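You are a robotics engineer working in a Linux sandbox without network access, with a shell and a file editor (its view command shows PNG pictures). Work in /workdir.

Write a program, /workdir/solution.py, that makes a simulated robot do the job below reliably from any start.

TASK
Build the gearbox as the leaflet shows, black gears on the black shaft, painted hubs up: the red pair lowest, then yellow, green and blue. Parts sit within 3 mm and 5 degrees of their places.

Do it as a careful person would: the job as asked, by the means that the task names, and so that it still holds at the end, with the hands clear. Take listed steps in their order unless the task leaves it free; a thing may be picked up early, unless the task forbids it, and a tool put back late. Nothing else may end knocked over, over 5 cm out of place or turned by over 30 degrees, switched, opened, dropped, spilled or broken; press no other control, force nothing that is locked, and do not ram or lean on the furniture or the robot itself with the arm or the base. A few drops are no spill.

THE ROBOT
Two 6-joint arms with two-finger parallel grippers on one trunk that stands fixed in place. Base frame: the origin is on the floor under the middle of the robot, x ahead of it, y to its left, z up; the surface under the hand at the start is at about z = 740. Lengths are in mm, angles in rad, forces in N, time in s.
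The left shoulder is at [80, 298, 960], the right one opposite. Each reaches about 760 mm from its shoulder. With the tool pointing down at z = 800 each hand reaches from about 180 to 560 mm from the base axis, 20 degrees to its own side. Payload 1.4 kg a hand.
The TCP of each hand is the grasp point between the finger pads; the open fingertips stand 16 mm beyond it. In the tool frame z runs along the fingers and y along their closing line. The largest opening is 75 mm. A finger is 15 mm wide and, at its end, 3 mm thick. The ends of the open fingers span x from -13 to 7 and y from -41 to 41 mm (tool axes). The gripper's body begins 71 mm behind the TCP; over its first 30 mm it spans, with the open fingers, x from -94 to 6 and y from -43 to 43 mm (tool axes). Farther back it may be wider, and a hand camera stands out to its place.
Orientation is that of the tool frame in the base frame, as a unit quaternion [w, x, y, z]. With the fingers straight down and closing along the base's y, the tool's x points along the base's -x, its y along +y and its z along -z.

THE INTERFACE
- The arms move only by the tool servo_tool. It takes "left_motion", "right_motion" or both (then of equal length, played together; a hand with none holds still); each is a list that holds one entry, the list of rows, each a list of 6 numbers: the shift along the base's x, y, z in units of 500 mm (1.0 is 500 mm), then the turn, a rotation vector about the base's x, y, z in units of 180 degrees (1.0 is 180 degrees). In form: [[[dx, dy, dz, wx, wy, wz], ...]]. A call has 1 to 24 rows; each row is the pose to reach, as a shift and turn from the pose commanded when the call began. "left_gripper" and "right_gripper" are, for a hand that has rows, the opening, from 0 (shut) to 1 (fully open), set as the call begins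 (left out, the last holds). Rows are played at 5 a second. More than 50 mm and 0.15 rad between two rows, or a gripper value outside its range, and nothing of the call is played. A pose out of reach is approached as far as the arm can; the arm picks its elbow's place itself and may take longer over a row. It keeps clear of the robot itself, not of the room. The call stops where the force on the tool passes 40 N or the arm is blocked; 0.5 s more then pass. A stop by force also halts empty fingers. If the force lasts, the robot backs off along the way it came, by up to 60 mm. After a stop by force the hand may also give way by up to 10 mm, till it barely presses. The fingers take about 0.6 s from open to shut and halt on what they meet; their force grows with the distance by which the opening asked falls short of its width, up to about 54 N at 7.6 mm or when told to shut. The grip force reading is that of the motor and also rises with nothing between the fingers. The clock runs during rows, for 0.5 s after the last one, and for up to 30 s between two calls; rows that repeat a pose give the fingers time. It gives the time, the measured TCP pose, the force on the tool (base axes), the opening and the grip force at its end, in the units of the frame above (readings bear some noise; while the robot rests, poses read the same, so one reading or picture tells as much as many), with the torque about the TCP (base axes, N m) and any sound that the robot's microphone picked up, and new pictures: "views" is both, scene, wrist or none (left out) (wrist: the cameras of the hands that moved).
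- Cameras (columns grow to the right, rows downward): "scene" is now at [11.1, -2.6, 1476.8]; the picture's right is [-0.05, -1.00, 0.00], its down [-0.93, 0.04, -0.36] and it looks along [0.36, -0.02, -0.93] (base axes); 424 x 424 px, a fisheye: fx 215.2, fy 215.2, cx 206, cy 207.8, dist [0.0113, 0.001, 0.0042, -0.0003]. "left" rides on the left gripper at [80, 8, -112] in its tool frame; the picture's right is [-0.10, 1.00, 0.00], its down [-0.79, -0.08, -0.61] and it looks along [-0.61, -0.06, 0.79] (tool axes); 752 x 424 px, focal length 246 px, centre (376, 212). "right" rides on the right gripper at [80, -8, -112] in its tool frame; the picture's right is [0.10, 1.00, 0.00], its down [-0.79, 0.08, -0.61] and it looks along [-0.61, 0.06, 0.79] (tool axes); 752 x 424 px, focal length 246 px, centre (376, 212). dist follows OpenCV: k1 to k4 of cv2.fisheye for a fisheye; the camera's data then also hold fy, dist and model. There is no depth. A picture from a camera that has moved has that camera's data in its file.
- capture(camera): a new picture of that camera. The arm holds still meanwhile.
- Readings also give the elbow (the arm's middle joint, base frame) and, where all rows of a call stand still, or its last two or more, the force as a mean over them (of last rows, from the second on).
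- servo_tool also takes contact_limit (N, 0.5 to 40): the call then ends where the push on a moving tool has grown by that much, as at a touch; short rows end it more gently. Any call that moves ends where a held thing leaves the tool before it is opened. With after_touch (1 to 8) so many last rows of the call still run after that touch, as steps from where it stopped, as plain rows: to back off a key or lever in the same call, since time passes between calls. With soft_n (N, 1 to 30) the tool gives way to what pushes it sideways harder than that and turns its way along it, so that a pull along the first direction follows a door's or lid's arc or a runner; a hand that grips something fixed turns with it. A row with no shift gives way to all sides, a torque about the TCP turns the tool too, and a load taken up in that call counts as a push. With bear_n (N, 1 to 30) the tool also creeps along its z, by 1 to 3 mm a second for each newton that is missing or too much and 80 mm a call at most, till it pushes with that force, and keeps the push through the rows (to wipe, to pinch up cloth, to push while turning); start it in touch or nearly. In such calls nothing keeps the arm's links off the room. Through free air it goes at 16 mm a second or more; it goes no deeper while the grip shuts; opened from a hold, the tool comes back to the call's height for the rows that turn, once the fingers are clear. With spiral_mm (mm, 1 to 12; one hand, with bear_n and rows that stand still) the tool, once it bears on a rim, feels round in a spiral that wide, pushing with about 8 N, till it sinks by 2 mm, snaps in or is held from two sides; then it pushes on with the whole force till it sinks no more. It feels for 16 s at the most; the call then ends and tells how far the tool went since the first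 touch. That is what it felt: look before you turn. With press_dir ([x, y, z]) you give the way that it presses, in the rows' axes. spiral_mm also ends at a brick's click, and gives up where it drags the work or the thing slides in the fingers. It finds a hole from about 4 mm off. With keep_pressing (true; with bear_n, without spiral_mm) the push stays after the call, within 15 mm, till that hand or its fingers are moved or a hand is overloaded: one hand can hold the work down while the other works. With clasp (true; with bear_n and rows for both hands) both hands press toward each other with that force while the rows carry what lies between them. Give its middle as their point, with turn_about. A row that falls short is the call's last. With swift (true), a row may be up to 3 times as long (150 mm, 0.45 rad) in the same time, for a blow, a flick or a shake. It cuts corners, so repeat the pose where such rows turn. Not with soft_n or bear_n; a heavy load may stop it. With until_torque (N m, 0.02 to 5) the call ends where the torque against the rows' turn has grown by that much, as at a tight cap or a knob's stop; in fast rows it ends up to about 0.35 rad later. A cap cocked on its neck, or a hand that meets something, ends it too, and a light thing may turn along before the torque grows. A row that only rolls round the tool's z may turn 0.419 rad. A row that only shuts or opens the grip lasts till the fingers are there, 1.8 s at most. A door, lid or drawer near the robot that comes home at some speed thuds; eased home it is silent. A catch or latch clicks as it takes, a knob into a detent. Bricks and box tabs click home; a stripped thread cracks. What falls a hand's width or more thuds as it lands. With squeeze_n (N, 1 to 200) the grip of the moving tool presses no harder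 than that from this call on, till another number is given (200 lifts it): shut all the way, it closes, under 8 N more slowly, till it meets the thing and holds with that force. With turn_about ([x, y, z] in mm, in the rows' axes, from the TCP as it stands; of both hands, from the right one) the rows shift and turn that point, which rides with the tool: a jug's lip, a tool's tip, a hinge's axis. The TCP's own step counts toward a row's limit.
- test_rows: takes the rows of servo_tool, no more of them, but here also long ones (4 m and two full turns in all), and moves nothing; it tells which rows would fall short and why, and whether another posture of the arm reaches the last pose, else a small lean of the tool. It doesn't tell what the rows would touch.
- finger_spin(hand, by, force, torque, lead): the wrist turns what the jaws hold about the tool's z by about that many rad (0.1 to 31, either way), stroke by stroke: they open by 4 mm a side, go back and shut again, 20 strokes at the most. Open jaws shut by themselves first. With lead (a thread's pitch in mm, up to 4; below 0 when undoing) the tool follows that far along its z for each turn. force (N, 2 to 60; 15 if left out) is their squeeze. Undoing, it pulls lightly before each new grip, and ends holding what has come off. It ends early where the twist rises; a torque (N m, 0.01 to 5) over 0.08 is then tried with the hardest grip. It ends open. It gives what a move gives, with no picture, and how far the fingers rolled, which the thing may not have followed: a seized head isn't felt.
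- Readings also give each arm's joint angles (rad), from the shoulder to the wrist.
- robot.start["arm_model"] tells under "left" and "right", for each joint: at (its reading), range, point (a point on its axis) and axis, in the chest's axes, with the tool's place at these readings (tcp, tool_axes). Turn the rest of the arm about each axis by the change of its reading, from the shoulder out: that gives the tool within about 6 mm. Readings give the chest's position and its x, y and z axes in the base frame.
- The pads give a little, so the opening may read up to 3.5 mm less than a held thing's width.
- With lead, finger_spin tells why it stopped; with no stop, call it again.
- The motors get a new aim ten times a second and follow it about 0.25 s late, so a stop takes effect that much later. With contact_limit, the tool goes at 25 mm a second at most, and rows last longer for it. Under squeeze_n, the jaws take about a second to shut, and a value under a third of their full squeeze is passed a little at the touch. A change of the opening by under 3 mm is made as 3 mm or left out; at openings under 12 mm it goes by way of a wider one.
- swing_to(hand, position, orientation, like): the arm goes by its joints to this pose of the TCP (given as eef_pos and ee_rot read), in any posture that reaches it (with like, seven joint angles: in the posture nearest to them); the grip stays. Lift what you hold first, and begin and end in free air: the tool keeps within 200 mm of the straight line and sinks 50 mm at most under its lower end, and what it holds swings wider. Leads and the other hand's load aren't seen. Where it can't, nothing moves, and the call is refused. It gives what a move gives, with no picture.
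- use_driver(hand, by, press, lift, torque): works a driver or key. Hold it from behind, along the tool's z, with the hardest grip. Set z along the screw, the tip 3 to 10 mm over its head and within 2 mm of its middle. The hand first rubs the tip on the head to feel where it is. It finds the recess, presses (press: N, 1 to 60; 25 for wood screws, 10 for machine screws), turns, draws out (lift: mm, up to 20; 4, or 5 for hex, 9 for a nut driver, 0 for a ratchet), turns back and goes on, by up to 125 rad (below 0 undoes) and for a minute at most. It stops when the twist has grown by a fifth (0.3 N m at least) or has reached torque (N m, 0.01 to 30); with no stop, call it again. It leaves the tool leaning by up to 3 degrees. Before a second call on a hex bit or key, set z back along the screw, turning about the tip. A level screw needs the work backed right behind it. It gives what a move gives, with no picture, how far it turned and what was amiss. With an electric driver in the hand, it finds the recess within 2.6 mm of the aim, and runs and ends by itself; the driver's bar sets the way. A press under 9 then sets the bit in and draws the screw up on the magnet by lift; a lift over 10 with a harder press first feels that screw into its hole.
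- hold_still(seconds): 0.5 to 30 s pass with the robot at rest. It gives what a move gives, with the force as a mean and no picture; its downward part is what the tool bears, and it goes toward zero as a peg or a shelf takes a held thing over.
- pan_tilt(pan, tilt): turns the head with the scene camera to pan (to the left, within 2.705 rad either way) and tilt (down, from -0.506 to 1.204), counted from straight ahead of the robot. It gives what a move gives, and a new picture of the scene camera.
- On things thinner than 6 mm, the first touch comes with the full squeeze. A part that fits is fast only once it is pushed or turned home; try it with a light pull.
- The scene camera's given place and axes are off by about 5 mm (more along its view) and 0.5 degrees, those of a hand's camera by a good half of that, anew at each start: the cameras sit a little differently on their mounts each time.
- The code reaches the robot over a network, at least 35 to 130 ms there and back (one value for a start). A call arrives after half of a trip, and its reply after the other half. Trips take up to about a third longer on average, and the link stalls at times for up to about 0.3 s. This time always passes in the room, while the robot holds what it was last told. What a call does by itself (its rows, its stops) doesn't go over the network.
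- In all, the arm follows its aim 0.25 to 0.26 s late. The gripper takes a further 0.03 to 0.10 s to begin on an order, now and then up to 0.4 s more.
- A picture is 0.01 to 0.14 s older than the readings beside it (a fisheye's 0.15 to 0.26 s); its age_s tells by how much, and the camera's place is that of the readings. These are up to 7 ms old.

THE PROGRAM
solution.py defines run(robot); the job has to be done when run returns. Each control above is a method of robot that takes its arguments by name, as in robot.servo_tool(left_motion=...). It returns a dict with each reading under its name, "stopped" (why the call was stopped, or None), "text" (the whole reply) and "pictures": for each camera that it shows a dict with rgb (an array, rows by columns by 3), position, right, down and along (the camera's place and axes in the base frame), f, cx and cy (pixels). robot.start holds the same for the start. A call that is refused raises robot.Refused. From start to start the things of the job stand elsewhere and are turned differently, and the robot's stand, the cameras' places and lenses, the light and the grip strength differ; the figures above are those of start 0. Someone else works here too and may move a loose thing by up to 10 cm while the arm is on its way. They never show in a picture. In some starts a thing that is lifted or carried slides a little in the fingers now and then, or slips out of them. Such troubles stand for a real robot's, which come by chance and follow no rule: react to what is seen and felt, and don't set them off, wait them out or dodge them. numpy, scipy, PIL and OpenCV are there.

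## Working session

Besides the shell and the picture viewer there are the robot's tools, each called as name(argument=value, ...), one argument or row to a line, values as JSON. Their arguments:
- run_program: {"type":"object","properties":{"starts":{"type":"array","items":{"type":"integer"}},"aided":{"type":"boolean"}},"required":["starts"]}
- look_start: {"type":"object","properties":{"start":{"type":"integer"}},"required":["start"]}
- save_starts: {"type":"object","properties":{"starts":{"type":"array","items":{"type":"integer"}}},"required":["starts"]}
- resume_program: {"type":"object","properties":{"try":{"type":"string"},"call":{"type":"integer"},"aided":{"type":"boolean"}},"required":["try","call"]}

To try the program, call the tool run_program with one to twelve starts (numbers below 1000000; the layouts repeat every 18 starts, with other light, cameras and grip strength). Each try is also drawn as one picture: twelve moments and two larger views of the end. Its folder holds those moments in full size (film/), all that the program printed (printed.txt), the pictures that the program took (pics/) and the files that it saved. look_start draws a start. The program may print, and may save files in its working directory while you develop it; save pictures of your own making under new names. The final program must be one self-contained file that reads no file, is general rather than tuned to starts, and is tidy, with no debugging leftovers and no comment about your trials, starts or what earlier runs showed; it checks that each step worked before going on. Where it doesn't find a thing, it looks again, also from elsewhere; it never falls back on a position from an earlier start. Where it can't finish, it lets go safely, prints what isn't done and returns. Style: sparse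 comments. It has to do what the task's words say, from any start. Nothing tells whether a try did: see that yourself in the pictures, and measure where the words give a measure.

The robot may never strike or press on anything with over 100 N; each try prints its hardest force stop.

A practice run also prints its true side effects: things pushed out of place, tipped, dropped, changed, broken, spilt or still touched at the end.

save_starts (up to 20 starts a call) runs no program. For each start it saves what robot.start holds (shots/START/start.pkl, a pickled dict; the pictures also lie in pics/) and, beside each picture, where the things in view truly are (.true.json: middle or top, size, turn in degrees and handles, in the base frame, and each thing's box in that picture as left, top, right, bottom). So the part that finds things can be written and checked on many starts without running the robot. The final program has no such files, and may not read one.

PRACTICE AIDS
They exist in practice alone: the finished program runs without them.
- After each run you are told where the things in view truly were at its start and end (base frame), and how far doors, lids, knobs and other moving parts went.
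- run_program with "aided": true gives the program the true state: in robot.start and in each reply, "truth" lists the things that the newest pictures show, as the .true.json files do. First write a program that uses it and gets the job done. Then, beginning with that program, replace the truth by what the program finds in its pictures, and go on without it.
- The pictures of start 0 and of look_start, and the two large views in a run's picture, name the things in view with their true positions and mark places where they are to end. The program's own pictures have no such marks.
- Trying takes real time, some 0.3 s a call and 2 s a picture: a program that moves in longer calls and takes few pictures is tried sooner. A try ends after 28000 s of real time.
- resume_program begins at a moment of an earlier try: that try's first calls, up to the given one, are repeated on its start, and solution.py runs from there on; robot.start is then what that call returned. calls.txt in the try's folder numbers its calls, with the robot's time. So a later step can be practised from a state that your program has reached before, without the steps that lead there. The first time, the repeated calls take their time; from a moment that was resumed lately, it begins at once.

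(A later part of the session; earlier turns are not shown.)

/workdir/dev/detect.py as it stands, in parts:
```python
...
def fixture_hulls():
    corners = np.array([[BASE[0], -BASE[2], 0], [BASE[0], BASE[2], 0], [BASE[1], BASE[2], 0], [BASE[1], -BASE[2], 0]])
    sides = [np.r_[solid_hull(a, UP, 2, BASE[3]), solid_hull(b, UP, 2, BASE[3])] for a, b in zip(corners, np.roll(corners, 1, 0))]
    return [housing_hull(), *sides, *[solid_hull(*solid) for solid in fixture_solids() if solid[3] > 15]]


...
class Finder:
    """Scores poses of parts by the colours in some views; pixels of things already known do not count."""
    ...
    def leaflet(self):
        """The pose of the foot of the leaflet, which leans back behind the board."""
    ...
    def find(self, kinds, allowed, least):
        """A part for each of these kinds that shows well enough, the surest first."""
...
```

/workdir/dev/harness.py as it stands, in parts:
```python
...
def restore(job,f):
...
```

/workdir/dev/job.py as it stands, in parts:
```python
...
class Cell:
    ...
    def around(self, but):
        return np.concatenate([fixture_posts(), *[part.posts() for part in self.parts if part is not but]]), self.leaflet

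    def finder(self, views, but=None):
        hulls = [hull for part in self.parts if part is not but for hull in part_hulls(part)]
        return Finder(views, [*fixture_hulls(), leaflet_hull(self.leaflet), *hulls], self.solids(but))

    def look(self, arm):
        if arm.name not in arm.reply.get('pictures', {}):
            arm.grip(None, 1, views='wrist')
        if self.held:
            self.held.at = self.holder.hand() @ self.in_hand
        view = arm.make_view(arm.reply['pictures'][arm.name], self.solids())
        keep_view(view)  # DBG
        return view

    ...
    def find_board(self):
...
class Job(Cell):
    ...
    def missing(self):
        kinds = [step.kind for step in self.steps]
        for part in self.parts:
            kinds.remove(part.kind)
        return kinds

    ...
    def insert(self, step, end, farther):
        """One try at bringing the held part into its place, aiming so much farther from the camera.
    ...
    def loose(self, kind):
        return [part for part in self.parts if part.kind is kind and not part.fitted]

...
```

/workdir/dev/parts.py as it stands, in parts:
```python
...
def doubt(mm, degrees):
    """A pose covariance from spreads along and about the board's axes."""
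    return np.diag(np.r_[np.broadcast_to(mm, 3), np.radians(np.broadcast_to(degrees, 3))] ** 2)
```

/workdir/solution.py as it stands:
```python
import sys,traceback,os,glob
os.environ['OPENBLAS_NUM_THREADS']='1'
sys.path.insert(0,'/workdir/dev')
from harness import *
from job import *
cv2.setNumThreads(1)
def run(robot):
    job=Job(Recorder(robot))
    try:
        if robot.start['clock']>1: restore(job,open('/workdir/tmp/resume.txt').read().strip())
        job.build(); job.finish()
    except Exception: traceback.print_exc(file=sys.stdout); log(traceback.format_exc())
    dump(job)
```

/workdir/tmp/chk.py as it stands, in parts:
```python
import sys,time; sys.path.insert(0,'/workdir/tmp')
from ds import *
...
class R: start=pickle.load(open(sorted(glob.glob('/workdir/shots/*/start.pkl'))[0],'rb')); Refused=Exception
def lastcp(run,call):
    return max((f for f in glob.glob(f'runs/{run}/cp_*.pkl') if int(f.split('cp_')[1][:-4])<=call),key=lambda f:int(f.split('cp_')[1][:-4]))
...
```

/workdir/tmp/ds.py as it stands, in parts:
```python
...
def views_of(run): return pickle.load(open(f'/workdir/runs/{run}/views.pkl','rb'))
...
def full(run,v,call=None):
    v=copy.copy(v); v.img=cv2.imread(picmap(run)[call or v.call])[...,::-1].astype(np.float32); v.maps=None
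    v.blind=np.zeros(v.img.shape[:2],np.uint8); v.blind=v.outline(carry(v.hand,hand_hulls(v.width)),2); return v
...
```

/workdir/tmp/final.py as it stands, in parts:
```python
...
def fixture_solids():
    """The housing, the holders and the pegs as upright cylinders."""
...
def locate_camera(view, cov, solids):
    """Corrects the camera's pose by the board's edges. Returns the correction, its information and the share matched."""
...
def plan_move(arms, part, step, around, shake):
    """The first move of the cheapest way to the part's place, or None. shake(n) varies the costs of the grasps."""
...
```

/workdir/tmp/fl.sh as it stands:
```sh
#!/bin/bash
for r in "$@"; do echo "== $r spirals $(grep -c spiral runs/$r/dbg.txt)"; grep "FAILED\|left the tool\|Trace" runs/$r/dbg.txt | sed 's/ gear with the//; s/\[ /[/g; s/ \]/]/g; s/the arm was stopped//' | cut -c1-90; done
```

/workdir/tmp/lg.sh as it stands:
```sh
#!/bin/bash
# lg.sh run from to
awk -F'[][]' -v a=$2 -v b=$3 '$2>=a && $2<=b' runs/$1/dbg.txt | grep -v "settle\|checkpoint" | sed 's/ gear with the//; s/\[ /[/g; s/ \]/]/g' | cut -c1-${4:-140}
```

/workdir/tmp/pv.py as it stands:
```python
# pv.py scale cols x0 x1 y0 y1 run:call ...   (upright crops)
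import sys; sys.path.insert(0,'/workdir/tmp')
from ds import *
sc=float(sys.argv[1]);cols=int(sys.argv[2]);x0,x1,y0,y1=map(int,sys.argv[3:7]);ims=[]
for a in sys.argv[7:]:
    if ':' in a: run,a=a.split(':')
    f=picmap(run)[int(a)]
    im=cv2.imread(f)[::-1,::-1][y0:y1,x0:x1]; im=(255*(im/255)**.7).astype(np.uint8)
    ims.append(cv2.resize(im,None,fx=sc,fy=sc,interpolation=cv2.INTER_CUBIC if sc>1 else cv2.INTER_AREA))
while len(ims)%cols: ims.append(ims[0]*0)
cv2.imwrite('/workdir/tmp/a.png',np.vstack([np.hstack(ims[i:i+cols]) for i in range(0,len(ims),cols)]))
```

run_program(
  starts=[64,65,66,67,68,69,70,71,82,84,85,87],
  aided=true,
)

```text
start 64: the program ran to its end; ended at 926 s after 401 calls; force stops 0; side effects: none; picture: runs/028_start64/film.png
truly, at the start (base frame, mm): ball bearing middle [402.0, 126.0, 759.0], turned 80.0 degrees; main shaft middle [624.0, 10.0, 804.0], turned -90.0 degrees; ball bearing middle [343.0, -302.0, 759.0], turned 134.0 degrees; output shaft middle [624.0, -290.0, 801.0], turned -90.0 degrees; thrust washer middle [624.0, -365.0, 763.0], turned -90.0 degrees; dowel pin middle [552.0, -401.0, 765.0], turned -172.0 degrees; smallest black gear middle [343.0, 137.0, 760.0], turned -127.0 degrees; largest silver gear middle [549.0, -538.0, 760.0], turned 171.0 degrees; small black gear middle [331.0, 88.0, 755.0], turned -165.0 degrees; large silver gear middle [496.0, -314.0, 760.0], turned -141.0 degrees; large black gear middle [340.0, 36.0, 760.0], turned 178.0 degrees; small silver gear middle [527.0, -451.0, 760.0], turned -4.0 degrees; largest black gear middle [653.0, -55.0, 760.0], turned 91.0 degrees; smallest silver gear middle [386.0, -152.0, 760.0], turned 72.0 degrees; shift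 drum middle [467.0, -457.0, 799.0], turned 81.0 degrees; end plate middle [459.0, 211.0, 770.0], turned 0.0 degrees
truly, at the end (base frame, mm): ball bearing middle [520.0, -119.0, 783.0], turned 34.0 degrees; main shaft middle [520.0, -119.0, 818.0], turned -101.0 degrees; dowel pin middle [519.0, -67.0, 846.0], turned -54.0 degrees; output shaft middle [519.0, -161.0, 815.0], turned -70.0 degrees; dowel pin middle [519.0, -214.0, 846.0], turned -150.0 degrees; smallest black gear middle [520.0, -119.0, 795.0], turned -118.0 degrees; largest silver gear middle [519.0, -161.0, 795.0], turned -101.0 degrees; small black gear middle [520.0, -119.0, 808.0], turned 130.0 degrees; large silver gear middle [519.0, -161.0, 808.0], turned -74.0 degrees; large black gear middle [520.0, -119.0, 821.0], turned 174.0 degrees; small silver gear middle [519.0, -161.0, 821.0], turned 85.0 degrees; largest black gear middle [520.0, -119.0, 834.0], turned 107.0 degrees; smallest silver gear middle [519.0, -161.0, 834.0], turned 120.0 degrees; shift drum middle [569.0, -140.0, 814.0], turned 124.0 degrees; end plate middle [540.0, -140.0, 851.0], turned -90.0 degrees; gearbox board middle [504.0, -140.0, 758.0], turned -90.0 degrees
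The gearbox is built.

start 65: the program did not end by itself; ended at 50 s after 16 calls; force stops 0; side effects: none; picture: runs/028_start65/film.png
truly, at the start (base frame, mm): ball bearing middle [551.0, 193.0, 759.0], turned -103.0 degrees; main shaft middle [624.0, 110.0, 804.0], turned -90.0 degrees; dowel pin middle [558.0, 148.0, 765.0], turned 84.0 degrees; ball bearing middle [334.0, -241.0, 756.0], turned 60.0 degrees; output shaft middle [624.0, -190.0, 801.0], turned -90.0 degrees; dowel pin middle [582.0, -435.0, 765.0], turned 156.0 degrees; smallest black gear middle [371.0, 173.0, 760.0], turned -164.0 degrees; largest silver gear middle [331.0, -326.0, 758.0], turned -127.0 degrees; small black gear middle [470.0, 241.0, 760.0], turned -94.0 degrees; large silver gear middle [331.0, -146.0, 757.0], turned -27.0 degrees; large black gear middle [605.0, 361.0, 760.0], turned 100.0 degrees; small silver gear middle [637.0, -429.0, 760.0], turned -172.0 degrees; largest black gear middle [459.0, 183.0, 760.0], turned -120.0 degrees; smallest silver gear middle [473.0, -384.0, 760.0], turned 83.0 degrees; shift drum middle [541.0, -392.0, 799.0], turned 25.0 degrees; end plate middle [459.0, 311.0, 770.0], turned 0.0 degrees
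truly, at the end (base frame, mm): ball bearing middle [551.0, 193.0, 759.0], turned -103.0 degrees; main shaft middle [624.0, 110.0, 804.0], turned -90.0 degrees; thrust washer middle [624.0, 185.0, 763.0], turned -90.0 degrees; dowel pin middle [558.0, 148.0, 765.0], turned 84.0 degrees; ball bearing middle [334.0, -241.0, 756.0], turned 60.0 degrees; output shaft middle [624.0, -190.0, 801.0], turned -90.0 degrees; thrust washer middle [624.0, -265.0, 763.0], turned -90.0 degrees; dowel pin middle [582.0, -435.0, 765.0], turned 156.0 degrees; largest silver gear middle [331.0, -326.0, 758.0], turned -127.0 degrees; small black gear middle [470.0, 241.0, 760.0], turned -94.0 degrees; large silver gear middle [331.0, -146.0, 757.0], turned -27.0 degrees; large black gear middle [605.0, 361.0, 760.0], turned 100.0 degrees; small silver gear middle [637.0, -429.0, 760.0], turned -172.0 degrees; largest black gear middle [459.0, 183.0, 760.0], turned -120.0 degrees; smallest silver gear middle [473.0, -384.0, 760.0], turned 83.0 degrees; shift drum middle [541.0, -392.0, 799.0], turned 25.0 degrees

start 66: the program ran to its end; ended at 879 s after 380 calls; force stops 0; side effects: none; picture: runs/028_start66/film.png
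truly, at the start (base frame, mm): ball bearing middle [358.0, 46.0, 759.0], turned 48.0 degrees; main shaft middle [624.0, 60.0, 804.0], turned -90.0 degrees; thrust washer middle [624.0, 135.0, 763.0], turned -90.0 degrees; dowel pin middle [433.0, 170.0, 765.0], turned -71.0 degrees; ball bearing middle [519.0, -343.0, 759.0], turned -150.0 degrees; output shaft middle [624.0, -240.0, 801.0], turned -90.0 degrees; thrust washer middle [624.0, -315.0, 763.0], turned -90.0 degrees; dowel pin middle [643.0, -360.0, 765.0], turned -86.0 degrees; smallest black gear middle [639.0, 269.0, 760.0], turned 118.0 degrees; largest silver gear middle [328.0, -270.0, 757.0], turned 65.0 degrees; small black gear middle [424.0, 130.0, 760.0], turned 58.0 degrees; large silver gear middle [454.0, -439.0, 760.0], turned 23.0 degrees; large black gear middle [403.0, -21.0, 760.0], turned -125.0 degrees; small silver gear middle [334.0, -372.0, 758.0], turned -79.0 degrees; largest black gear middle [543.0, 94.0, 760.0], turned -124.0 degrees; smallest silver gear middle [350.0, -89.0, 760.0], turned -112.0 degrees
truly, at the end (base frame, mm): ball bearing middle [519.0, -69.0, 783.0], turned -80.0 degrees; main shaft middle [519.0, -69.0, 818.0], turned -110.0 degrees; thrust washer middle [519.0, -69.0, 842.0], turned -112.0 degrees; output shaft middle [519.0, -111.0, 815.0], turned -70.0 degrees; thrust washer middle [518.0, -111.0, 842.0], turned -70.0 degrees; dowel pin middle [519.0, -164.0, 846.0], turned -65.0 degrees; smallest black gear middle [519.0, -69.0, 795.0], turned 105.0 degrees; largest silver gear middle [519.0, -111.0, 795.0], turned 137.0 degrees; small black gear middle [519.0, -69.0, 808.0], turned 100.0 degrees; large silver gear middle [518.0, -111.0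, 808.0], turned 113.0 degrees; large black gear middle [519.0, -69.0, 821.0], turned -108.0 degrees; small silver gear middle [519.0, -111.0, 821.0], turned -83.0 degrees; largest black gear middle [519.0, -69.0, 834.0], turned -142.0 degrees; smallest silver gear middle [519.0, -111.0, 834.0], turned -83.0 degrees; shift drum middle [569.0, -90.0, 814.0], turned 35.0 degrees; end plate middle [540.0, -90.0, 851.0], turned -90.0 degrees
The gearbox is built.

start 67: the program ran to its end; ended at 1616 s after 611 calls; force stops 0; side effects: none; picture: runs/028_start67/film.png
truly, at the start (base frame, mm): ball bearing middle [521.0, 94.0, 759.0], turned -28.0 degrees; main shaft middle [624.0, 60.0, 804.0], turned -90.0 degrees; dowel pin middle [377.0, 21.0, 765.0], turned -159.0 degrees; ball bearing middle [462.0, -241.0, 759.0], turned 30.0 degrees; output shaft middle [624.0, -240.0, 801.0], turned -90.0 degrees; thrust washer middle [624.0, -315.0, 763.0], turned -90.0 degrees; dowel pin middle [480.0, -450.0, 765.0], turned 8.0 degrees; smallest black gear middle [572.0, 103.0, 760.0], turned 10.0 degrees; largest silver gear middle [538.0, -432.0, 760.0], turned 164.0 degrees; small black gear middle [640.0, 216.0, 760.0], turned -88.0 degrees; large silver gear middle [404.0, -80.0, 760.0], turned 147.0 degrees; large black gear middle [458.0, 57.0, 760.0], turned 12.0 degrees; small silver gear middle [531.0, -230.0, 760.0], turned -176.0 degrees; largest black gear middle [332.0, 165.0, 757.0], turned -66.0 degrees; smallest silver gear middle [444.0, -323.0, 760.0], turned 114.0 degrees; shift drum middle [354.0, -337.0, 799.0], turned -76.0 degrees
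truly, at the end (base frame, mm): ball bearing middle [519.0, -69.0, 783.0], turned -30.0 degrees; main shaft middle [519.0, -69.0, 818.0], turned -111.0 degrees; thrust washer middle [519.0, -69.0, 842.0], turned -111.0 degrees; dowel pin middle [496.0, -51.0, 772.0], turned 129.0 degrees; output shaft middle [519.0, -111.0, 815.0], turned -80.0 degrees; thrust washer middle [519.0, -111.0, 842.0], turned -70.0 degrees; dowel pin middle [520.0, -16.0, 846.0], turned 56.0 degrees; smallest black gear middle [520.0, -69.0, 795.0], turned 25.0 degrees; largest silver gear middle [519.0, -110.0, 795.0], turned -118.0 degrees; small black gear middle [520.0, -69.0, 808.0], turned -73.0 degrees; large silver gear middle [519.0, -111.0, 808.0], turned -178.0 degrees; large black gear middle [520.0, -69.0, 821.0], turned 17.0 degrees; small silver gear middle [519.0, -110.0, 821.0], turned -62.0 degrees; largest black gear middle [519.0, -69.0, 834.0], turned -14.0 degrees; smallest silver gear middle [519.0, -111.0, 834.0], turned 172.0 degrees; shift drum middle [569.0, -90.0, 814.0], turned -58.0 degrees
Not fitted (no dowel pin is in sight): dowel pin, end plate

start 68: the program did not end by itself; ended at 54 s after 16 calls; force stops 0; side effects: none; picture: runs/028_start68/film.png
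truly, at the start (base frame, mm): ball bearing middle [516.0, 281.0, 759.0], turned -9.0 degrees; main shaft middle [624.0, 160.0, 804.0], turned -90.0 degrees; thrust washer middle [624.0, 235.0, 763.0], turned -90.0 degrees; dowel pin middle [441.0, 174.0, 765.0], turned -54.0 degrees; ball bearing middle [352.0, -103.0, 759.0], turned -33.0 degrees; output shaft middle [624.0, -140.0, 801.0], turned -90.0 degrees; thrust washer middle [624.0, -215.0, 763.0], turned -90.0 degrees; dowel pin middle [386.0, -174.0, 765.0], turned -145.0 degrees; smallest black gear middle [394.0, 277.0, 760.0], turned 120.0 degrees; largest silver gear middle [324.0, -197.0, 756.0], turned 127.0 degrees; small black gear middle [346.0, 216.0, 760.0], turned 104.0 degrees; large silver gear middle [351.0, -22.0, 760.0], turned 171.0 degrees; large black gear middle [543.0, 207.0, 760.0], turned -165.0 degrees; small silver gear middle [479.0, -340.0, 760.0], turned -155.0 degrees; largest black gear middle [340.0, 129.0, 760.0], turned 66.0 degrees; smallest silver gear middle [436.0, -265.0, 760.0], turned -37.0 degrees
truly, at the end (base frame, mm): ball bearing middle [516.0, 281.0, 759.0], turned -9.0 degrees; main shaft middle [624.0, 160.0, 804.0], turned -90.0 degrees; thrust washer middle [624.0, 235.0, 763.0], turned -90.0 degrees; ball bearing middle [352.0, -103.0, 759.0], turned -33.0 degrees; output shaft middle [624.0, -140.0, 801.0], turned -90.0 degrees; thrust washer middle [624.0, -215.0, 763.0], turned -90.0 degrees; dowel pin middle [386.0, -174.0, 765.0], turned -145.0 degrees; largest silver gear middle [324.0, -197.0, 756.0], turned 127.0 degrees; small black gear middle [346.0, 216.0, 760.0], turned 104.0 degrees; large silver gear middle [351.0, -22.0, 760.0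], turned 171.0 degrees; large black gear middle [543.0, 207.0, 760.0], turned -165.0 degrees; small silver gear middle [479.0, -340.0, 760.0], turned -155.0 degrees; largest black gear middle [340.0, 129.0, 760.0], turned 66.0 degrees; smallest silver gear middle [436.0, -265.0, 760.0], turned -37.0 degrees; shift drum middle [574.0, -329.0, 799.0], turned 134.0 degrees; end plate middle [459.0, 361.0, 770.0], turned 0.0 degrees

start 69: the program did not end by itself; ended at 51 s after 16 calls; force stops 0; side effects: none; picture: runs/028_start69/film.png
truly, at the start (base frame, mm): ball bearing middle [560.0, 248.0, 759.0], turned -56.0 degrees; main shaft middle [624.0, 160.0, 804.0], turned -90.0 degrees; thrust washer middle [624.0, 235.0, 763.0], turned -90.0 degrees; dowel pin middle [434.0, 100.0, 765.0], turned 78.0 degrees; ball bearing middle [362.0, -13.0, 759.0], turned 121.0 degrees; output shaft middle [624.0, -140.0, 801.0], turned -90.0 degrees; dowel pin middle [392.0, 31.0, 765.0], turned 103.0 degrees; smallest black gear middle [356.0, 280.0, 760.0], turned 133.0 degrees; largest silver gear middle [425.0, -325.0, 760.0], turned 137.0 degrees; small black gear middle [331.0, 183.0, 755.0], turned 93.0 degrees; large silver gear middle [549.0, -155.0, 760.0], turned -90.0 degrees; large black gear middle [374.0, 101.0, 760.0], turned 51.0 degrees; small silver gear middle [458.0, -199.0, 760.0], turned -164.0 degrees; largest black gear middle [433.0, 198.0, 760.0], turned 1.0 degrees; smallest silver gear middle [346.0, -256.0, 760.0], turned -169.0 degrees; shift drum middle [527.0, -310.0, 799.0], turned 165.0 degrees
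truly, at the end (base frame, mm): ball bearing middle [560.0, 248.0, 759.0], turned -56.0 degrees; main shaft middle [624.0, 160.0, 804.0], turned -90.0 degrees; thrust washer middle [624.0, 235.0, 763.0], turned -90.0 degrees; ball bearing middle [362.0, -13.0, 759.0], turned 121.0 degrees; output shaft middle [624.0, -140.0, 801.0], turned -90.0 degrees; thrust washer middle [624.0, -215.0, 763.0], turned -90.0 degrees; largest silver gear middle [425.0, -325.0, 760.0], turned 137.0 degrees; small black gear middle [331.0, 183.0, 755.0], turned 93.0 degrees; large silver gear middle [549.0, -155.0, 760.0], turned -90.0 degrees; large black gear middle [374.0, 101.0, 760.0], turned 51.0 degrees; small silver gear middle [458.0, -199.0, 760.0], turned -164.0 degrees; largest black gear middle [433.0, 198.0, 760.0], turned 1.0 degrees; smallest silver gear middle [346.0, -256.0, 760.0], turned -169.0 degrees; shift drum middle [527.0, -310.0, 799.0], turned 165.0 degrees; end plate middle [459.0, 361.0, 770.0], turned 0.0 degrees; gearbox case middle [533.0, 10.0, 799.0], turned -90.0 degrees

start 70: the program ran to its end; ended at 1310 s after 490 calls; force stops 0; side effects: none; picture: runs/028_start70/film.png
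truly, at the start (base frame, mm): ball bearing middle [465.0, 181.0, 759.0], turned -166.0 degrees; main shaft middle [624.0, 110.0, 804.0], turned -90.0 degrees; dowel pin middle [581.0, 280.0, 765.0], turned 22.0 degrees; ball bearing middle [363.0, -138.0, 759.0], turned -150.0 degrees; output shaft middle [624.0, -190.0, 801.0], turned -90.0 degrees; dowel pin middle [543.0, -394.0, 765.0], turned 111.0 degrees; smallest black gear middle [653.0, 295.0, 760.0], turned -46.0 degrees; largest silver gear middle [528.0, -247.0, 760.0], turned 64.0 degrees; small black gear middle [538.0, 197.0, 760.0], turned -141.0 degrees; large silver gear middle [391.0, -51.0, 760.0], turned -24.0 degrees; large black gear middle [386.0, 129.0, 760.0], turned -28.0 degrees; small silver gear middle [565.0, -344.0, 760.0], turned 5.0 degrees; largest black gear middle [548.0, 135.0, 760.0], turned 41.0 degrees; smallest silver gear middle [420.0, -215.0, 760.0], turned -11.0 degrees; shift drum middle [675.0, -344.0, 785.0], turned 73.0 degrees; end plate middle [459.0, 311.0, 770.0], turned 0.0 degrees
truly, at the end (base frame, mm): ball bearing middle [519.0, -19.0, 783.0], turned 167.0 degrees; main shaft middle [520.0, -19.0, 818.0], turned -110.0 degrees; thrust washer middle [521.0, -19.0, 842.0], turned -119.0 degrees; output shaft middle [519.0, -61.0, 815.0], turned -70.0 degrees; thrust washer middle [500.0, -94.0, 769.0], turned -120.0 degrees; dowel pin middle [543.0, -394.0, 765.0], turned 111.0 degrees; smallest black gear middle [520.0, -19.0, 795.0], turned -107.0 degrees; largest silver gear middle [519.0, -61.0, 795.0], turned 124.0 degrees; small black gear middle [520.0, -19.0, 808.0], turned 170.0 degrees; large silver gear middle [519.0, -61.0, 808.0],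 turned 5.0 degrees; large black gear middle [520.0, -19.0, 821.0], turned -53.0 degrees; small silver gear middle [520.0, -61.0, 821.0], turned 66.0 degrees; largest black gear middle [520.0, -19.0, 834.0], turned 17.0 degrees; smallest silver gear middle [520.0, -61.0, 834.0], turned 25.0 degrees; shift drum middle [675.0, -344.0, 785.0], turned 73.0 degrees; end plate middle [459.0, 311.0, 770.0], turned 0.0 degrees
Not fitted (no thrust washer is in sight): thrust washer, shift drum, dowel pin, dowel pin, end plate

start 71: the program ran to its end; ended at 872 s after 397 calls; force stops 0; side effects: none; picture: runs/028_start71/film.png
truly, at the start (base frame, mm): ball bearing middle [355.0, 322.0, 759.0], turned 3.0 degrees; main shaft middle [624.0, 210.0, 804.0], turned -90.0 degrees; thrust washer middle [624.0, 285.0, 763.0], turned -90.0 degrees; dowel pin middle [392.0, 149.0, 765.0], turned 117.0 degrees; ball bearing middle [502.0, -314.0, 759.0], turned -160.0 degrees; output shaft middle [624.0, -90.0, 801.0], turned -90.0 degrees; thrust washer middle [624.0, -165.0, 763.0], turned -90.0 degrees; dowel pin middle [464.0, -181.0, 765.0], turned -98.0 degrees; smallest black gear middle [535.0, 196.0, 760.0], turned 84.0 degrees; largest silver gear middle [452.0, -239.0, 760.0], turned 171.0 degrees; small black gear middle [659.0, 381.0, 760.0], turned 173.0 degrees; large silver gear middle [350.0, 79.0, 760.0], turned 14.0 degrees; large black gear middle [459.0, 330.0, 760.0], turned 40.0 degrees; small silver gear middle [579.0, -306.0, 760.0], turned 82.0 degrees; largest black gear middle [342.0, 181.0, 760.0], turned 103.0 degrees; smallest silver gear middle [356.0, -75.0, 760.0], turned 143.0 degrees
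truly, at the end (base frame, mm): main shaft middle [519.0, 81.0, 818.0], turned -100.0 degrees; dowel pin middle [520.0, 134.0, 846.0], turned 123.0 degrees; output shaft middle [519.0, 39.0, 815.0], turned -70.0 degrees; dowel pin middle [519.0, -14.0, 846.0], turned -87.0 degrees; largest silver gear middle [519.0, 39.0, 795.0], turned -128.0 degrees; small black gear middle [519.0, 81.0, 808.0], turned 90.0 degrees; large silver gear middle [519.0, 39.0, 808.0], turned 36.0 degrees; large black gear middle [519.0, 81.0, 821.0], turned -9.0 degrees; small silver gear middle [520.0, 39.0, 821.0], turned 136.0 degrees; largest black gear middle [519.0, 81.0, 834.0], turned 81.0 degrees; smallest silver gear middle [520.0, 39.0, 834.0], turned 144.0 degrees; shift drum middle [570.0, 60.0, 814.0], turned 26.0 degrees; end plate middle [541.0, 60.0, 851.0], turned -90.0 degrees
The gearbox is built.

start 82: the program ran to its end; ended at 899 s after 390 calls; force stops 0; side effects: none; picture: runs/028_start82/film.png
truly, at the start (base frame, mm): ball bearing middle [402.0, 126.0, 759.0], turned 80.0 degrees; main shaft middle [624.0, 10.0, 804.0], turned -90.0 degrees; thrust washer middle [624.0, 85.0, 763.0], turned -90.0 degrees; ball bearing middle [343.0, -302.0, 759.0], turned 134.0 degrees; output shaft middle [624.0, -290.0, 801.0], turned -90.0 degrees; thrust washer middle [624.0, -365.0, 763.0], turned -90.0 degrees; dowel pin middle [552.0, -401.0, 765.0], turned -172.0 degrees; smallest black gear middle [343.0, 137.0, 760.0], turned -127.0 degrees; largest silver gear middle [549.0, -538.0, 760.0], turned 171.0 degrees; small black gear middle [331.0, 88.0, 755.0], turned -165.0 degrees; large silver gear middle [496.0, -314.0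, 760.0], turned -141.0 degrees; large black gear middle [340.0, 36.0, 760.0], turned 178.0 degrees; small silver gear middle [527.0, -451.0, 760.0], turned -4.0 degrees; largest black gear middle [653.0, -55.0, 760.0], turned 91.0 degrees; smallest silver gear middle [386.0, -152.0, 760.0], turned 72.0 degrees; shift drum middle [467.0, -457.0, 799.0], turned 81.0 degrees
truly, at the end (base frame, mm): ball bearing middle [519.0, -119.0, 783.0], turned 20.0 degrees; main shaft middle [519.0, -119.0, 818.0], turned -99.0 degrees; dowel pin middle [519.0, -66.0, 846.0], turned -58.0 degrees; output shaft middle [519.0, -161.0, 815.0], turned -71.0 degrees; dowel pin middle [519.0, -215.0, 846.0], turned -148.0 degrees; smallest black gear middle [520.0, -119.0, 795.0], turned -131.0 degrees; largest silver gear middle [519.0, -161.0, 795.0], turned -96.0 degrees; small black gear middle [520.0, -119.0, 808.0], turned 80.0 degrees; large silver gear middle [519.0, -161.0, 808.0], turned -62.0 degrees; large black gear middle [520.0, -119.0, 821.0], turned 173.0 degrees; small silver gear middle [519.0, -161.0, 821.0], turned 80.0 degrees; largest black gear middle [520.0, -119.0, 834.0], turned 107.0 degrees; smallest silver gear middle [519.0, -162.0, 834.0], turned 116.0 degrees; shift drum middle [569.0, -141.0, 814.0], turned 122.0 degrees; end plate middle [540.0, -140.0, 851.0], turned -90.0 degrees; gearbox board middle [504.0, -140.0, 758.0], turned -90.0 degrees
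The gearbox is built.

start 84: the program ran to its end; ended at 1061 s after 429 calls; force stops 0; side effects: none; picture: runs/028_start84/film.png
truly, at the start (base frame, mm): ball bearing middle [358.0, 46.0, 759.0], turned 48.0 degrees; main shaft middle [624.0, 60.0, 804.0], turned -90.0 degrees; thrust washer middle [624.0, 135.0, 763.0], turned -90.0 degrees; dowel pin middle [433.0, 170.0, 765.0], turned -71.0 degrees; ball bearing middle [519.0, -343.0, 759.0], turned -150.0 degrees; output shaft middle [624.0, -240.0, 801.0], turned -90.0 degrees; thrust washer middle [624.0, -315.0, 763.0], turned -90.0 degrees; dowel pin middle [643.0, -360.0, 765.0], turned -86.0 degrees; smallest black gear middle [639.0, 269.0, 760.0], turned 118.0 degrees; largest silver gear middle [328.0, -270.0, 757.0], turned 65.0 degrees; small black gear middle [424.0, 130.0, 760.0], turned 58.0 degrees; large silver gear middle [454.0, -439.0, 760.0], turned 23.0 degrees; large black gear middle [403.0, -21.0, 760.0], turned -125.0 degrees; small silver gear middle [334.0, -372.0, 758.0], turned -79.0 degrees; largest black gear middle [543.0, 94.0, 760.0], turned -124.0 degrees; smallest silver gear middle [350.0, -89.0, 760.0], turned -112.0 degrees
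truly, at the end (base frame, mm): ball bearing middle [519.0, -69.0, 783.0], turned -88.0 degrees; main shaft middle [519.0, -69.0, 818.0], turned -110.0 degrees; dowel pin middle [519.0, -16.0, 846.0], turned -91.0 degrees; output shaft middle [519.0, -111.0, 815.0], turned -70.0 degrees; dowel pin middle [519.0, -164.0, 846.0], turned -71.0 degrees; smallest black gear middle [519.0, -69.0, 795.0], turned 107.0 degrees; largest silver gear middle [519.0, -111.0, 795.0], turned 136.0 degrees; small black gear middle [519.0, -69.0, 808.0], turned 98.0 degrees; large silver gear middle [519.0, -111.0, 808.0], turned 111.0 degrees; large black gear middle [519.0, -69.0, 821.0], turned -113.0 degrees; small silver gear middle [519.0, -111.0, 821.0], turned -18.0 degrees; largest black gear middle [519.0, -69.0, 834.0], turned -142.0 degrees; smallest silver gear middle [519.0, -110.0, 834.0], turned -96.0 degrees; shift drum middle [569.0, -90.0, 815.0], turned 39.0 degrees; end plate middle [541.0, -89.0, 851.0], turned -90.0 degrees
The gearbox is built.

start 85: the program ran to its end; ended at 883 s after 384 calls; force stops 0; side effects: none; picture: runs/028_start85/film.png
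truly, at the start (base frame, mm): ball bearing middle [521.0, 94.0, 759.0], turned -28.0 degrees; main shaft middle [624.0, 60.0, 804.0], turned -90.0 degrees; dowel pin middle [377.0, 21.0, 765.0], turned -159.0 degrees; ball bearing middle [462.0, -241.0, 759.0], turned 30.0 degrees; output shaft middle [624.0, -240.0, 801.0], turned -90.0 degrees; thrust washer middle [624.0, -315.0, 763.0], turned -90.0 degrees; dowel pin middle [480.0, -450.0, 765.0], turned 8.0 degrees; smallest black gear middle [572.0, 103.0, 760.0], turned 10.0 degrees; largest silver gear middle [538.0, -432.0, 760.0], turned 164.0 degrees; small black gear middle [640.0, 216.0, 760.0], turned -88.0 degrees; large silver gear middle [404.0, -80.0, 760.0], turned 147.0 degrees; large black gear middle [458.0, 57.0, 760.0], turned 12.0 degrees; small silver gear middle [531.0, -230.0, 760.0], turned -176.0 degrees; largest black gear middle [332.0, 165.0, 757.0], turned -66.0 degrees; smallest silver gear middle [444.0, -323.0, 760.0], turned 114.0 degrees; shift drum middle [354.0, -337.0, 799.0], turned -76.0 degrees
truly, at the end (base frame, mm): ball bearing middle [519.0, -69.0, 783.0], turned -44.0 degrees; main shaft middle [519.0, -69.0, 818.0], turned -110.0 degrees; thrust washer middle [519.0, -70.0, 842.0], turned -111.0 degrees; output shaft middle [519.0, -111.0, 815.0], turned -80.0 degrees; thrust washer middle [519.0, -111.0, 842.0], turned -70.0 degrees; dowel pin middle [519.0, -164.0, 846.0], turned 42.0 degrees; smallest black gear middle [519.0, -69.0, 795.0], turned 9.0 degrees; largest silver gear middle [519.0, -111.0, 795.0], turned -116.0 degrees; small black gear middle [519.0, -69.0, 808.0], turned -75.0 degrees; large silver gear middle [519.0, -111.0, 808.0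], turned 177.0 degrees; large black gear middle [519.0, -69.0, 821.0], turned 13.0 degrees; small silver gear middle [519.0, -111.0, 821.0], turned -65.0 degrees; largest black gear middle [519.0, -69.0, 834.0], turned -24.0 degrees; smallest silver gear middle [519.0, -111.0, 834.0], turned 179.0 degrees; shift drum middle [569.0, -90.0, 814.0], turned -57.0 degrees; end plate middle [540.0, -90.0, 851.0], turned -90.0 degrees
The gearbox is built.

start 87: the program did not end by itself; ended at 52 s after 16 calls; force stops 0; side effects: none; picture: runs/028_start87/film.png
truly, at the start (base frame, mm): ball bearing middle [560.0, 248.0, 759.0], turned -56.0 degrees; main shaft middle [624.0, 160.0, 804.0], turned -90.0 degrees; thrust washer middle [624.0, 235.0, 763.0], turned -90.0 degrees; dowel pin middle [434.0, 100.0, 765.0], turned 78.0 degrees; ball bearing middle [362.0, -13.0, 759.0], turned 121.0 degrees; output shaft middle [624.0, -140.0, 801.0], turned -90.0 degrees; thrust washer middle [624.0, -215.0, 763.0], turned -90.0 degrees; dowel pin middle [392.0, 31.0, 765.0], turned 103.0 degrees; smallest black gear middle [356.0, 280.0, 760.0], turned 133.0 degrees; largest silver gear middle [425.0, -325.0, 760.0], turned 137.0 degrees; small black gear middle [331.0, 183.0, 755.0], turned 93.0 degrees; large silver gear middle [549.0, -155.0, 760.0], turned -90.0 degrees; large black gear middle [374.0, 101.0, 760.0], turned 51.0 degrees; small silver gear middle [458.0, -199.0, 760.0], turned -164.0 degrees; largest black gear middle [433.0, 198.0, 760.0], turned 1.0 degrees; smallest silver gear middle [346.0, -256.0, 760.0], turned -169.0 degrees
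truly, at the end (base frame, mm): ball bearing middle [560.0, 248.0, 759.0], turned -56.0 degrees; main shaft middle [624.0, 160.0, 804.0], turned -90.0 degrees; thrust washer middle [624.0, 235.0, 763.0], turned -90.0 degrees; ball bearing middle [362.0, -13.0, 759.0], turned 121.0 degrees; output shaft middle [624.0, -140.0, 801.0], turned -90.0 degrees; thrust washer middle [624.0, -215.0, 763.0], turned -90.0 degrees; largest silver gear middle [425.0, -325.0, 760.0], turned 137.0 degrees; small black gear middle [331.0, 183.0, 755.0], turned 93.0 degrees; large silver gear middle [549.0, -155.0, 760.0], turned -90.0 degrees; large black gear middle [374.0, 101.0, 760.0], turned 51.0 degrees; small silver gear middle [458.0, -199.0, 760.0], turned -164.0 degrees; largest black gear middle [433.0, 198.0, 760.0], turned 1.0 degrees; smallest silver gear middle [346.0, -256.0, 760.0], turned -169.0 degrees; shift drum middle [527.0, -310.0, 799.0], turned 165.0 degrees; end plate middle [459.0, 361.0, 770.0], turned 0.0 degrees; gearbox case middle [533.0, 10.0, 799.0], turned -90.0 degrees
```

```bash
cd /workdir; cp tmp/final_v1.py solution.py; ls -la runs/028_start65; cat runs/028_start65/printed.txt; cat runs/028_start65/dbg.txt; tail -3 runs/028_start65/calls.txt; free -m; nproc; cat /sys/fs/cgroup/memory.max /sys/fs/cgroup/memory.peak /sys/fs/cgroup/memory.events 2>/dev/null; dmesg 2>/dev/null | tail -5; df -h /workdir | tail -1; du -sh runs; sh tmp/fl.sh 028_start{64,66,67,70,71,82,84,85}
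```

```text
total 1040
drwxr-xr-x  4 agent agent    4096 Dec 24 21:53 .
drwxr-xr-x 96 agent agent    4096 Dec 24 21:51 ..
-rw-r--r--  1 agent agent     322 Jan  1  1970 calls.txt
-rw-r--r--  1 agent agent     194 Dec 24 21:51 dbg.txt
drwxr-xr-x  2 agent agent    4096 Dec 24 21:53 film
-rw-r--r--  1 agent agent 1035924 Jan  1  1970 film.png
drwxr-xr-x  2 agent agent    4096 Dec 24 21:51 pics
-rw-r--r--  1 agent agent       0 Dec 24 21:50 printed.txt
-rw-r--r--  1 agent agent     448 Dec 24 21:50 solution.py
[5] view 0 right share 0.95 [16.67 0.38 1.66] [-2.93 2.99 1.34]
[7] view 3 right share 0.91 [-2.42 2.92 -2.56] [1.32 0.06 0.03]
[12] view 6 left share 0.91 [10.33 14.09 0.15] [ 0.95 0.89 -1.51]
14 44.1 s servo_tool
15 47.1 s servo_tool
16 50.0 s servo_tool
               total        used        free      shared  buff/cache   available
Mem:            3984         344        3488          13         383        3640
Swap:              0           0           0
2
/dev/vda        252G  6.2G   75G   8% /
4.5G	runs
== 028_start64 spirals 4
[149] FAILED the black yellow hub has moved
== 028_start66 spirals 1
[190] FAILED the silver green hub has moved
== 028_start67 spirals 3
[140] STOPPED stopped in row 6 (left hand): the held thing left the tool; the commanded po
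[140] FAILED  (stopped in row 6 (left hand): the held thing left the tool; the commanded p
[405] FAILED the dowel pin is not in its place
[445] FAILED no dowel pin is in sight
[466] FAILED no dowel pin is in sight
[486] FAILED no dowel pin is in sight
[507] FAILED no dowel pin is in sight
[528] FAILED no dowel pin is in sight
[548] FAILED no dowel pin is in sight
[569] FAILED no dowel pin is in sight
[590] FAILED no dowel pin is in sight
[610] FAILED no dowel pin is in sight
== 028_start70 spirals 1
[329] FAILED the thrust washer is not in its place
[349] FAILED no thrust washer is in sight
[369] FAILED no thrust washer is in sight
[389] FAILED no thrust washer is in sight
[409] FAILED no thrust washer is in sight
[429] FAILED no thrust washer is in sight
[449] FAILED no thrust washer is in sight
[469] FAILED no thrust washer is in sight
[489] FAILED no thrust washer is in sight
== 028_start71 spirals 1
== 028_start82 spirals 1
[260] FAILED the thrust washer has moved
== 028_start84 spirals 0
[38] FAILED the ball bearing has moved
[143] STOPPED stopped in row 6 (right hand): the held thing left the tool; the commanded p
[143] FAILED  (stopped in row 6 (right hand): the held thing left the tool; the commanded 
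[405] STOPPED stopped in row 11 (left hand): the held thing left the tool; the commanded p
[405] FAILED  (stopped in row 11 (left hand): the held thing left the tool; the commanded 
== 028_start85 spirals 0
```

```bash
cd /workdir; cat > tmp/mem.py <<'E'
import sys; sys.path.insert(0,'/workdir/tmp')
from chk import *
import tracemalloc,resource
run='028_start64'
V=[full(run,v) for v in views_of(run)[:12]]
job=Job(R); restore(job,lastcp(run,16)); P=job.parts; job.parts=[]
print('rss',resource.getrusage(0).ru_maxrss//1024)
tracemalloc.start()
def m(name,f):
    tracemalloc.reset_peak(); t=time.time(); r=f(); print(name,'peak MB',tracemalloc.get_traced_memory()[1]>>20,'now',tracemalloc.get_traced_memory()[0]>>20,'%.1fs'%(time.time()-t),'rss',resource.getrusage(0).ru_maxrss//1024); return r
print(m('leaflet',lambda:Finder(V,fixture_hulls()).leaflet())[:2],job.leaflet[:2])
m('find',lambda:job.finder(V).find([k for k in job.missing()],job.allowed,.1))
job.parts=P
for st in job.steps[::3]+job.steps[-1:]:
    p=job.loose(st.kind)[0]; m('plan '+st.kind.name,lambda:plan_move(job.arms,p,st,job.around(p),np.zeros))
pic={**R.start['pictures']['scene']}; m('board',lambda:find_board(pic))
v=copy.copy(V[0]); m('locate',lambda:locate_camera(v,doubt(20,4),fixture_solids()))
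E
python3 tmp/mem.py; sh tmp/lg.sh 028_start67 385 406 130 | grep -v 'view '; sh tmp/lg.sh 028_start70 303 330 130| grep -v 'view '
```

```text
rss 144
leaflet peak MB 816 now 89 4.0s rss 1008
[[   0.99    0.1     0.    203.  ]
 [  -0.1     0.99    0.   -124.  ]] [[   0.99    0.1     0.    203.  ]
 [  -0.1     0.99    0.   -124.  ]]
find peak MB 536 now 65 69.5s rss 1008
plan ball bearing peak MB 71 now 65 5.8s rss 1008
plan silver shaft peak MB 69 now 65 0.4s rss 1008
plan black gear with the yellow hub peak MB 79 now 65 6.0s rss 1008
plan silver gear with the green hub peak MB 75 now 65 0.8s rss 1008
plan thrust washer peak MB 69 now 65 0.4s rss 1008
plan dowel pin peak MB 70 now 65 0.5s rss 1008
plan end plate peak MB 67 now 65 0.1s rss 1008
board peak MB 85 now 65 0.4s rss 1008
locate peak MB 119 now 65 2.3s rss 1008
[385] placed 0.37 -0.44 0.31
[385] truth placed [-23. -35. -74.5] [90]
[405] FAILED the dowel pin is not in its place
[405] ===== dowel pin [-39.04 -360.69 10.96] 0.01
[405] plan right cost 0.33 pick 0.06 pitch 25.00 width 8 own 0.11 via None
[406] sight 0.97 share 0.60 seen 1.02 [0.38 0.13 0.01]
[303] entered False [2.31 -19.76 103.36] [0.7, 0.2, 0.7]
[304] down False [0.03 -21.17 88.16] end 87.00 [2.1, 0.9, 2.0]
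[306] placed 0.12 0.26 1
[306] truth placed [2. 42. -0.5] [0]
[309] placed 0.11 -0.24 1
[309] truth placed [2. 42. -0.5] [0]
[329] FAILED the thrust washer is not in its place
```

```bash
cd /workdir; awk -F'[][]' '$2>=360 && $2<=385' runs/028_start67/dbg.txt | grep -v 'checkpoint' | cut -c1-130; echo; awk -F'[][]' '$2>=286 && $2<=306' runs/028_start70/dbg.txt | grep -v 'checkpoint' | cut -c1-130
```

```text
[361] placed 0.67 0.33 1
[361] truth placed [0.2 0. 0.2] [0]
[361] ===== dowel pin [-142.2 111.06 11.09] 0.03
[361] plan right cost 0.33 pick 0.06 pitch 25.00 width 8 own 0.11 via None
[363] sight 0.92 share 0.85 seen 1.02 [-0.36 -0.2 -0.01]
[364] sight 0.72 share 0.62 seen 1.23 [-0.08 -0.59 -0.03]
[366] settle [-0.17 0.51 0.16]
[367] gripped 6.50 8 [ 0.01 -0.25 -1.14]
[367] truth at grip [ 0.6 0.7 -0.6] [0]
[371] in hand 1.00 tilt 0.67 slid 0.00 share 0.63 [-0.6 -0.32 -0.34] [ 0.2 0.11 -0. ]
[371] truth in hand [ 2.4 1. -2. ] [1]
[372] settle [ 1.19 -0.46 1.04]
[374] settle [0.2 0.27 1.12]
[375] entered False [-0.65 74.79 88.51] [-1.1, -1.2, 11.2]
[376] spiral [-0.1 75.18 88.59] [-2.8, -2.4, 4.7]
[377] down False [ 0.32 74.86 87.58] end 81.00 [-4.9, -3.3, 15.2]
[378] down False [ 0.19 74.86 84.89] end 81.00 [-5.3, -3.6, 25.6]
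[379] down False [ 0.27 74.98 81.75] end 81.00 [-7.7, -6.2, 26.2]
[381] placed 0.38 -0.05 0.21
[381] truth placed [-23. -35. -74.5] [90]
[385] placed 0.37 -0.44 0.31
[385] truth placed [-23. -35. -74.5] [90]

[286] settle [1.33 0.33 1.33]
[288] settle [-0.34 -0.3 -0.28]
[289] gripped 25.00 26 [ 0.33 -0.18 -0.17]
[289] truth at grip [ 0.1 -0.2 -0.3] [0]
[292] in hand 0.15 tilt 1.40 slid 8.00 share 0.12 [0.4 0.02 0.13] [ 0.06 -0.09 -0. ]
[292] truth in hand [-1.6 -1.3 8.5] [1]
[294] in hand 0.15 tilt 0.99 slid 5.00 share 0.16 [-0.25 -0.36 -0.34] [-0.3 0.49 0. ]
[294] truth in hand [-1.5 -1.5 14. ] [0]
[296] in hand 0.15 tilt 0.16 slid 5.50 share 0.11 [-0.11 -0.11 -0.1 ] [ 0.03 0.06 -0. ]
[296] truth in hand [-2.1 -1.2 19.2] [1]
[297] in hand 0.18 tilt 0.11 slid 0.00 share 0.11 [-0.42 -0.38 -0.01] [ 0.05 -0.16 -0. ]
[297] truth in hand [-1.9 -1.7 19.5] [1]
[297] shaft top [ 0.13 -20.87]
[298] settle [ 1.29 -0.71 0.75]
[300] settle [0.8 1.61 1.81]
[302] settle [0.35 0.32 0.26]
[303] entered False [ 2.31 -19.76 103.36] [0.7, 0.2, 0.7]
[304] down False [ 0.03 -21.17 88.16] end 87.00 [2.1, 0.9, 2.0]
[306] placed 0.12 0.26 1
[306] truth placed [ 2. 42. -0.5] [0]
```

```bash
cd /workdir; grep -h '===== thrust' -A1 runs/028_start70/dbg.txt | head -5 | cut -c1-120; python3 tmp/pv.py 2 4 280 470 170 360 028_start70:292 294 297 306 028_start67:364 371 381 384
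```

```text
[262] ===== thrust washer [105. 225. 9.] 0.00
[262] plan left cost 0.28 pick 0.08 pitch 30.00 width 26 own 0.03 via None
--
[281] ===== thrust washer [ 105. -225. 9.] 0.00
[281] plan right cost 0.25 pick 0.08 pitch 25.00 width 26 own 0.03 via None
```

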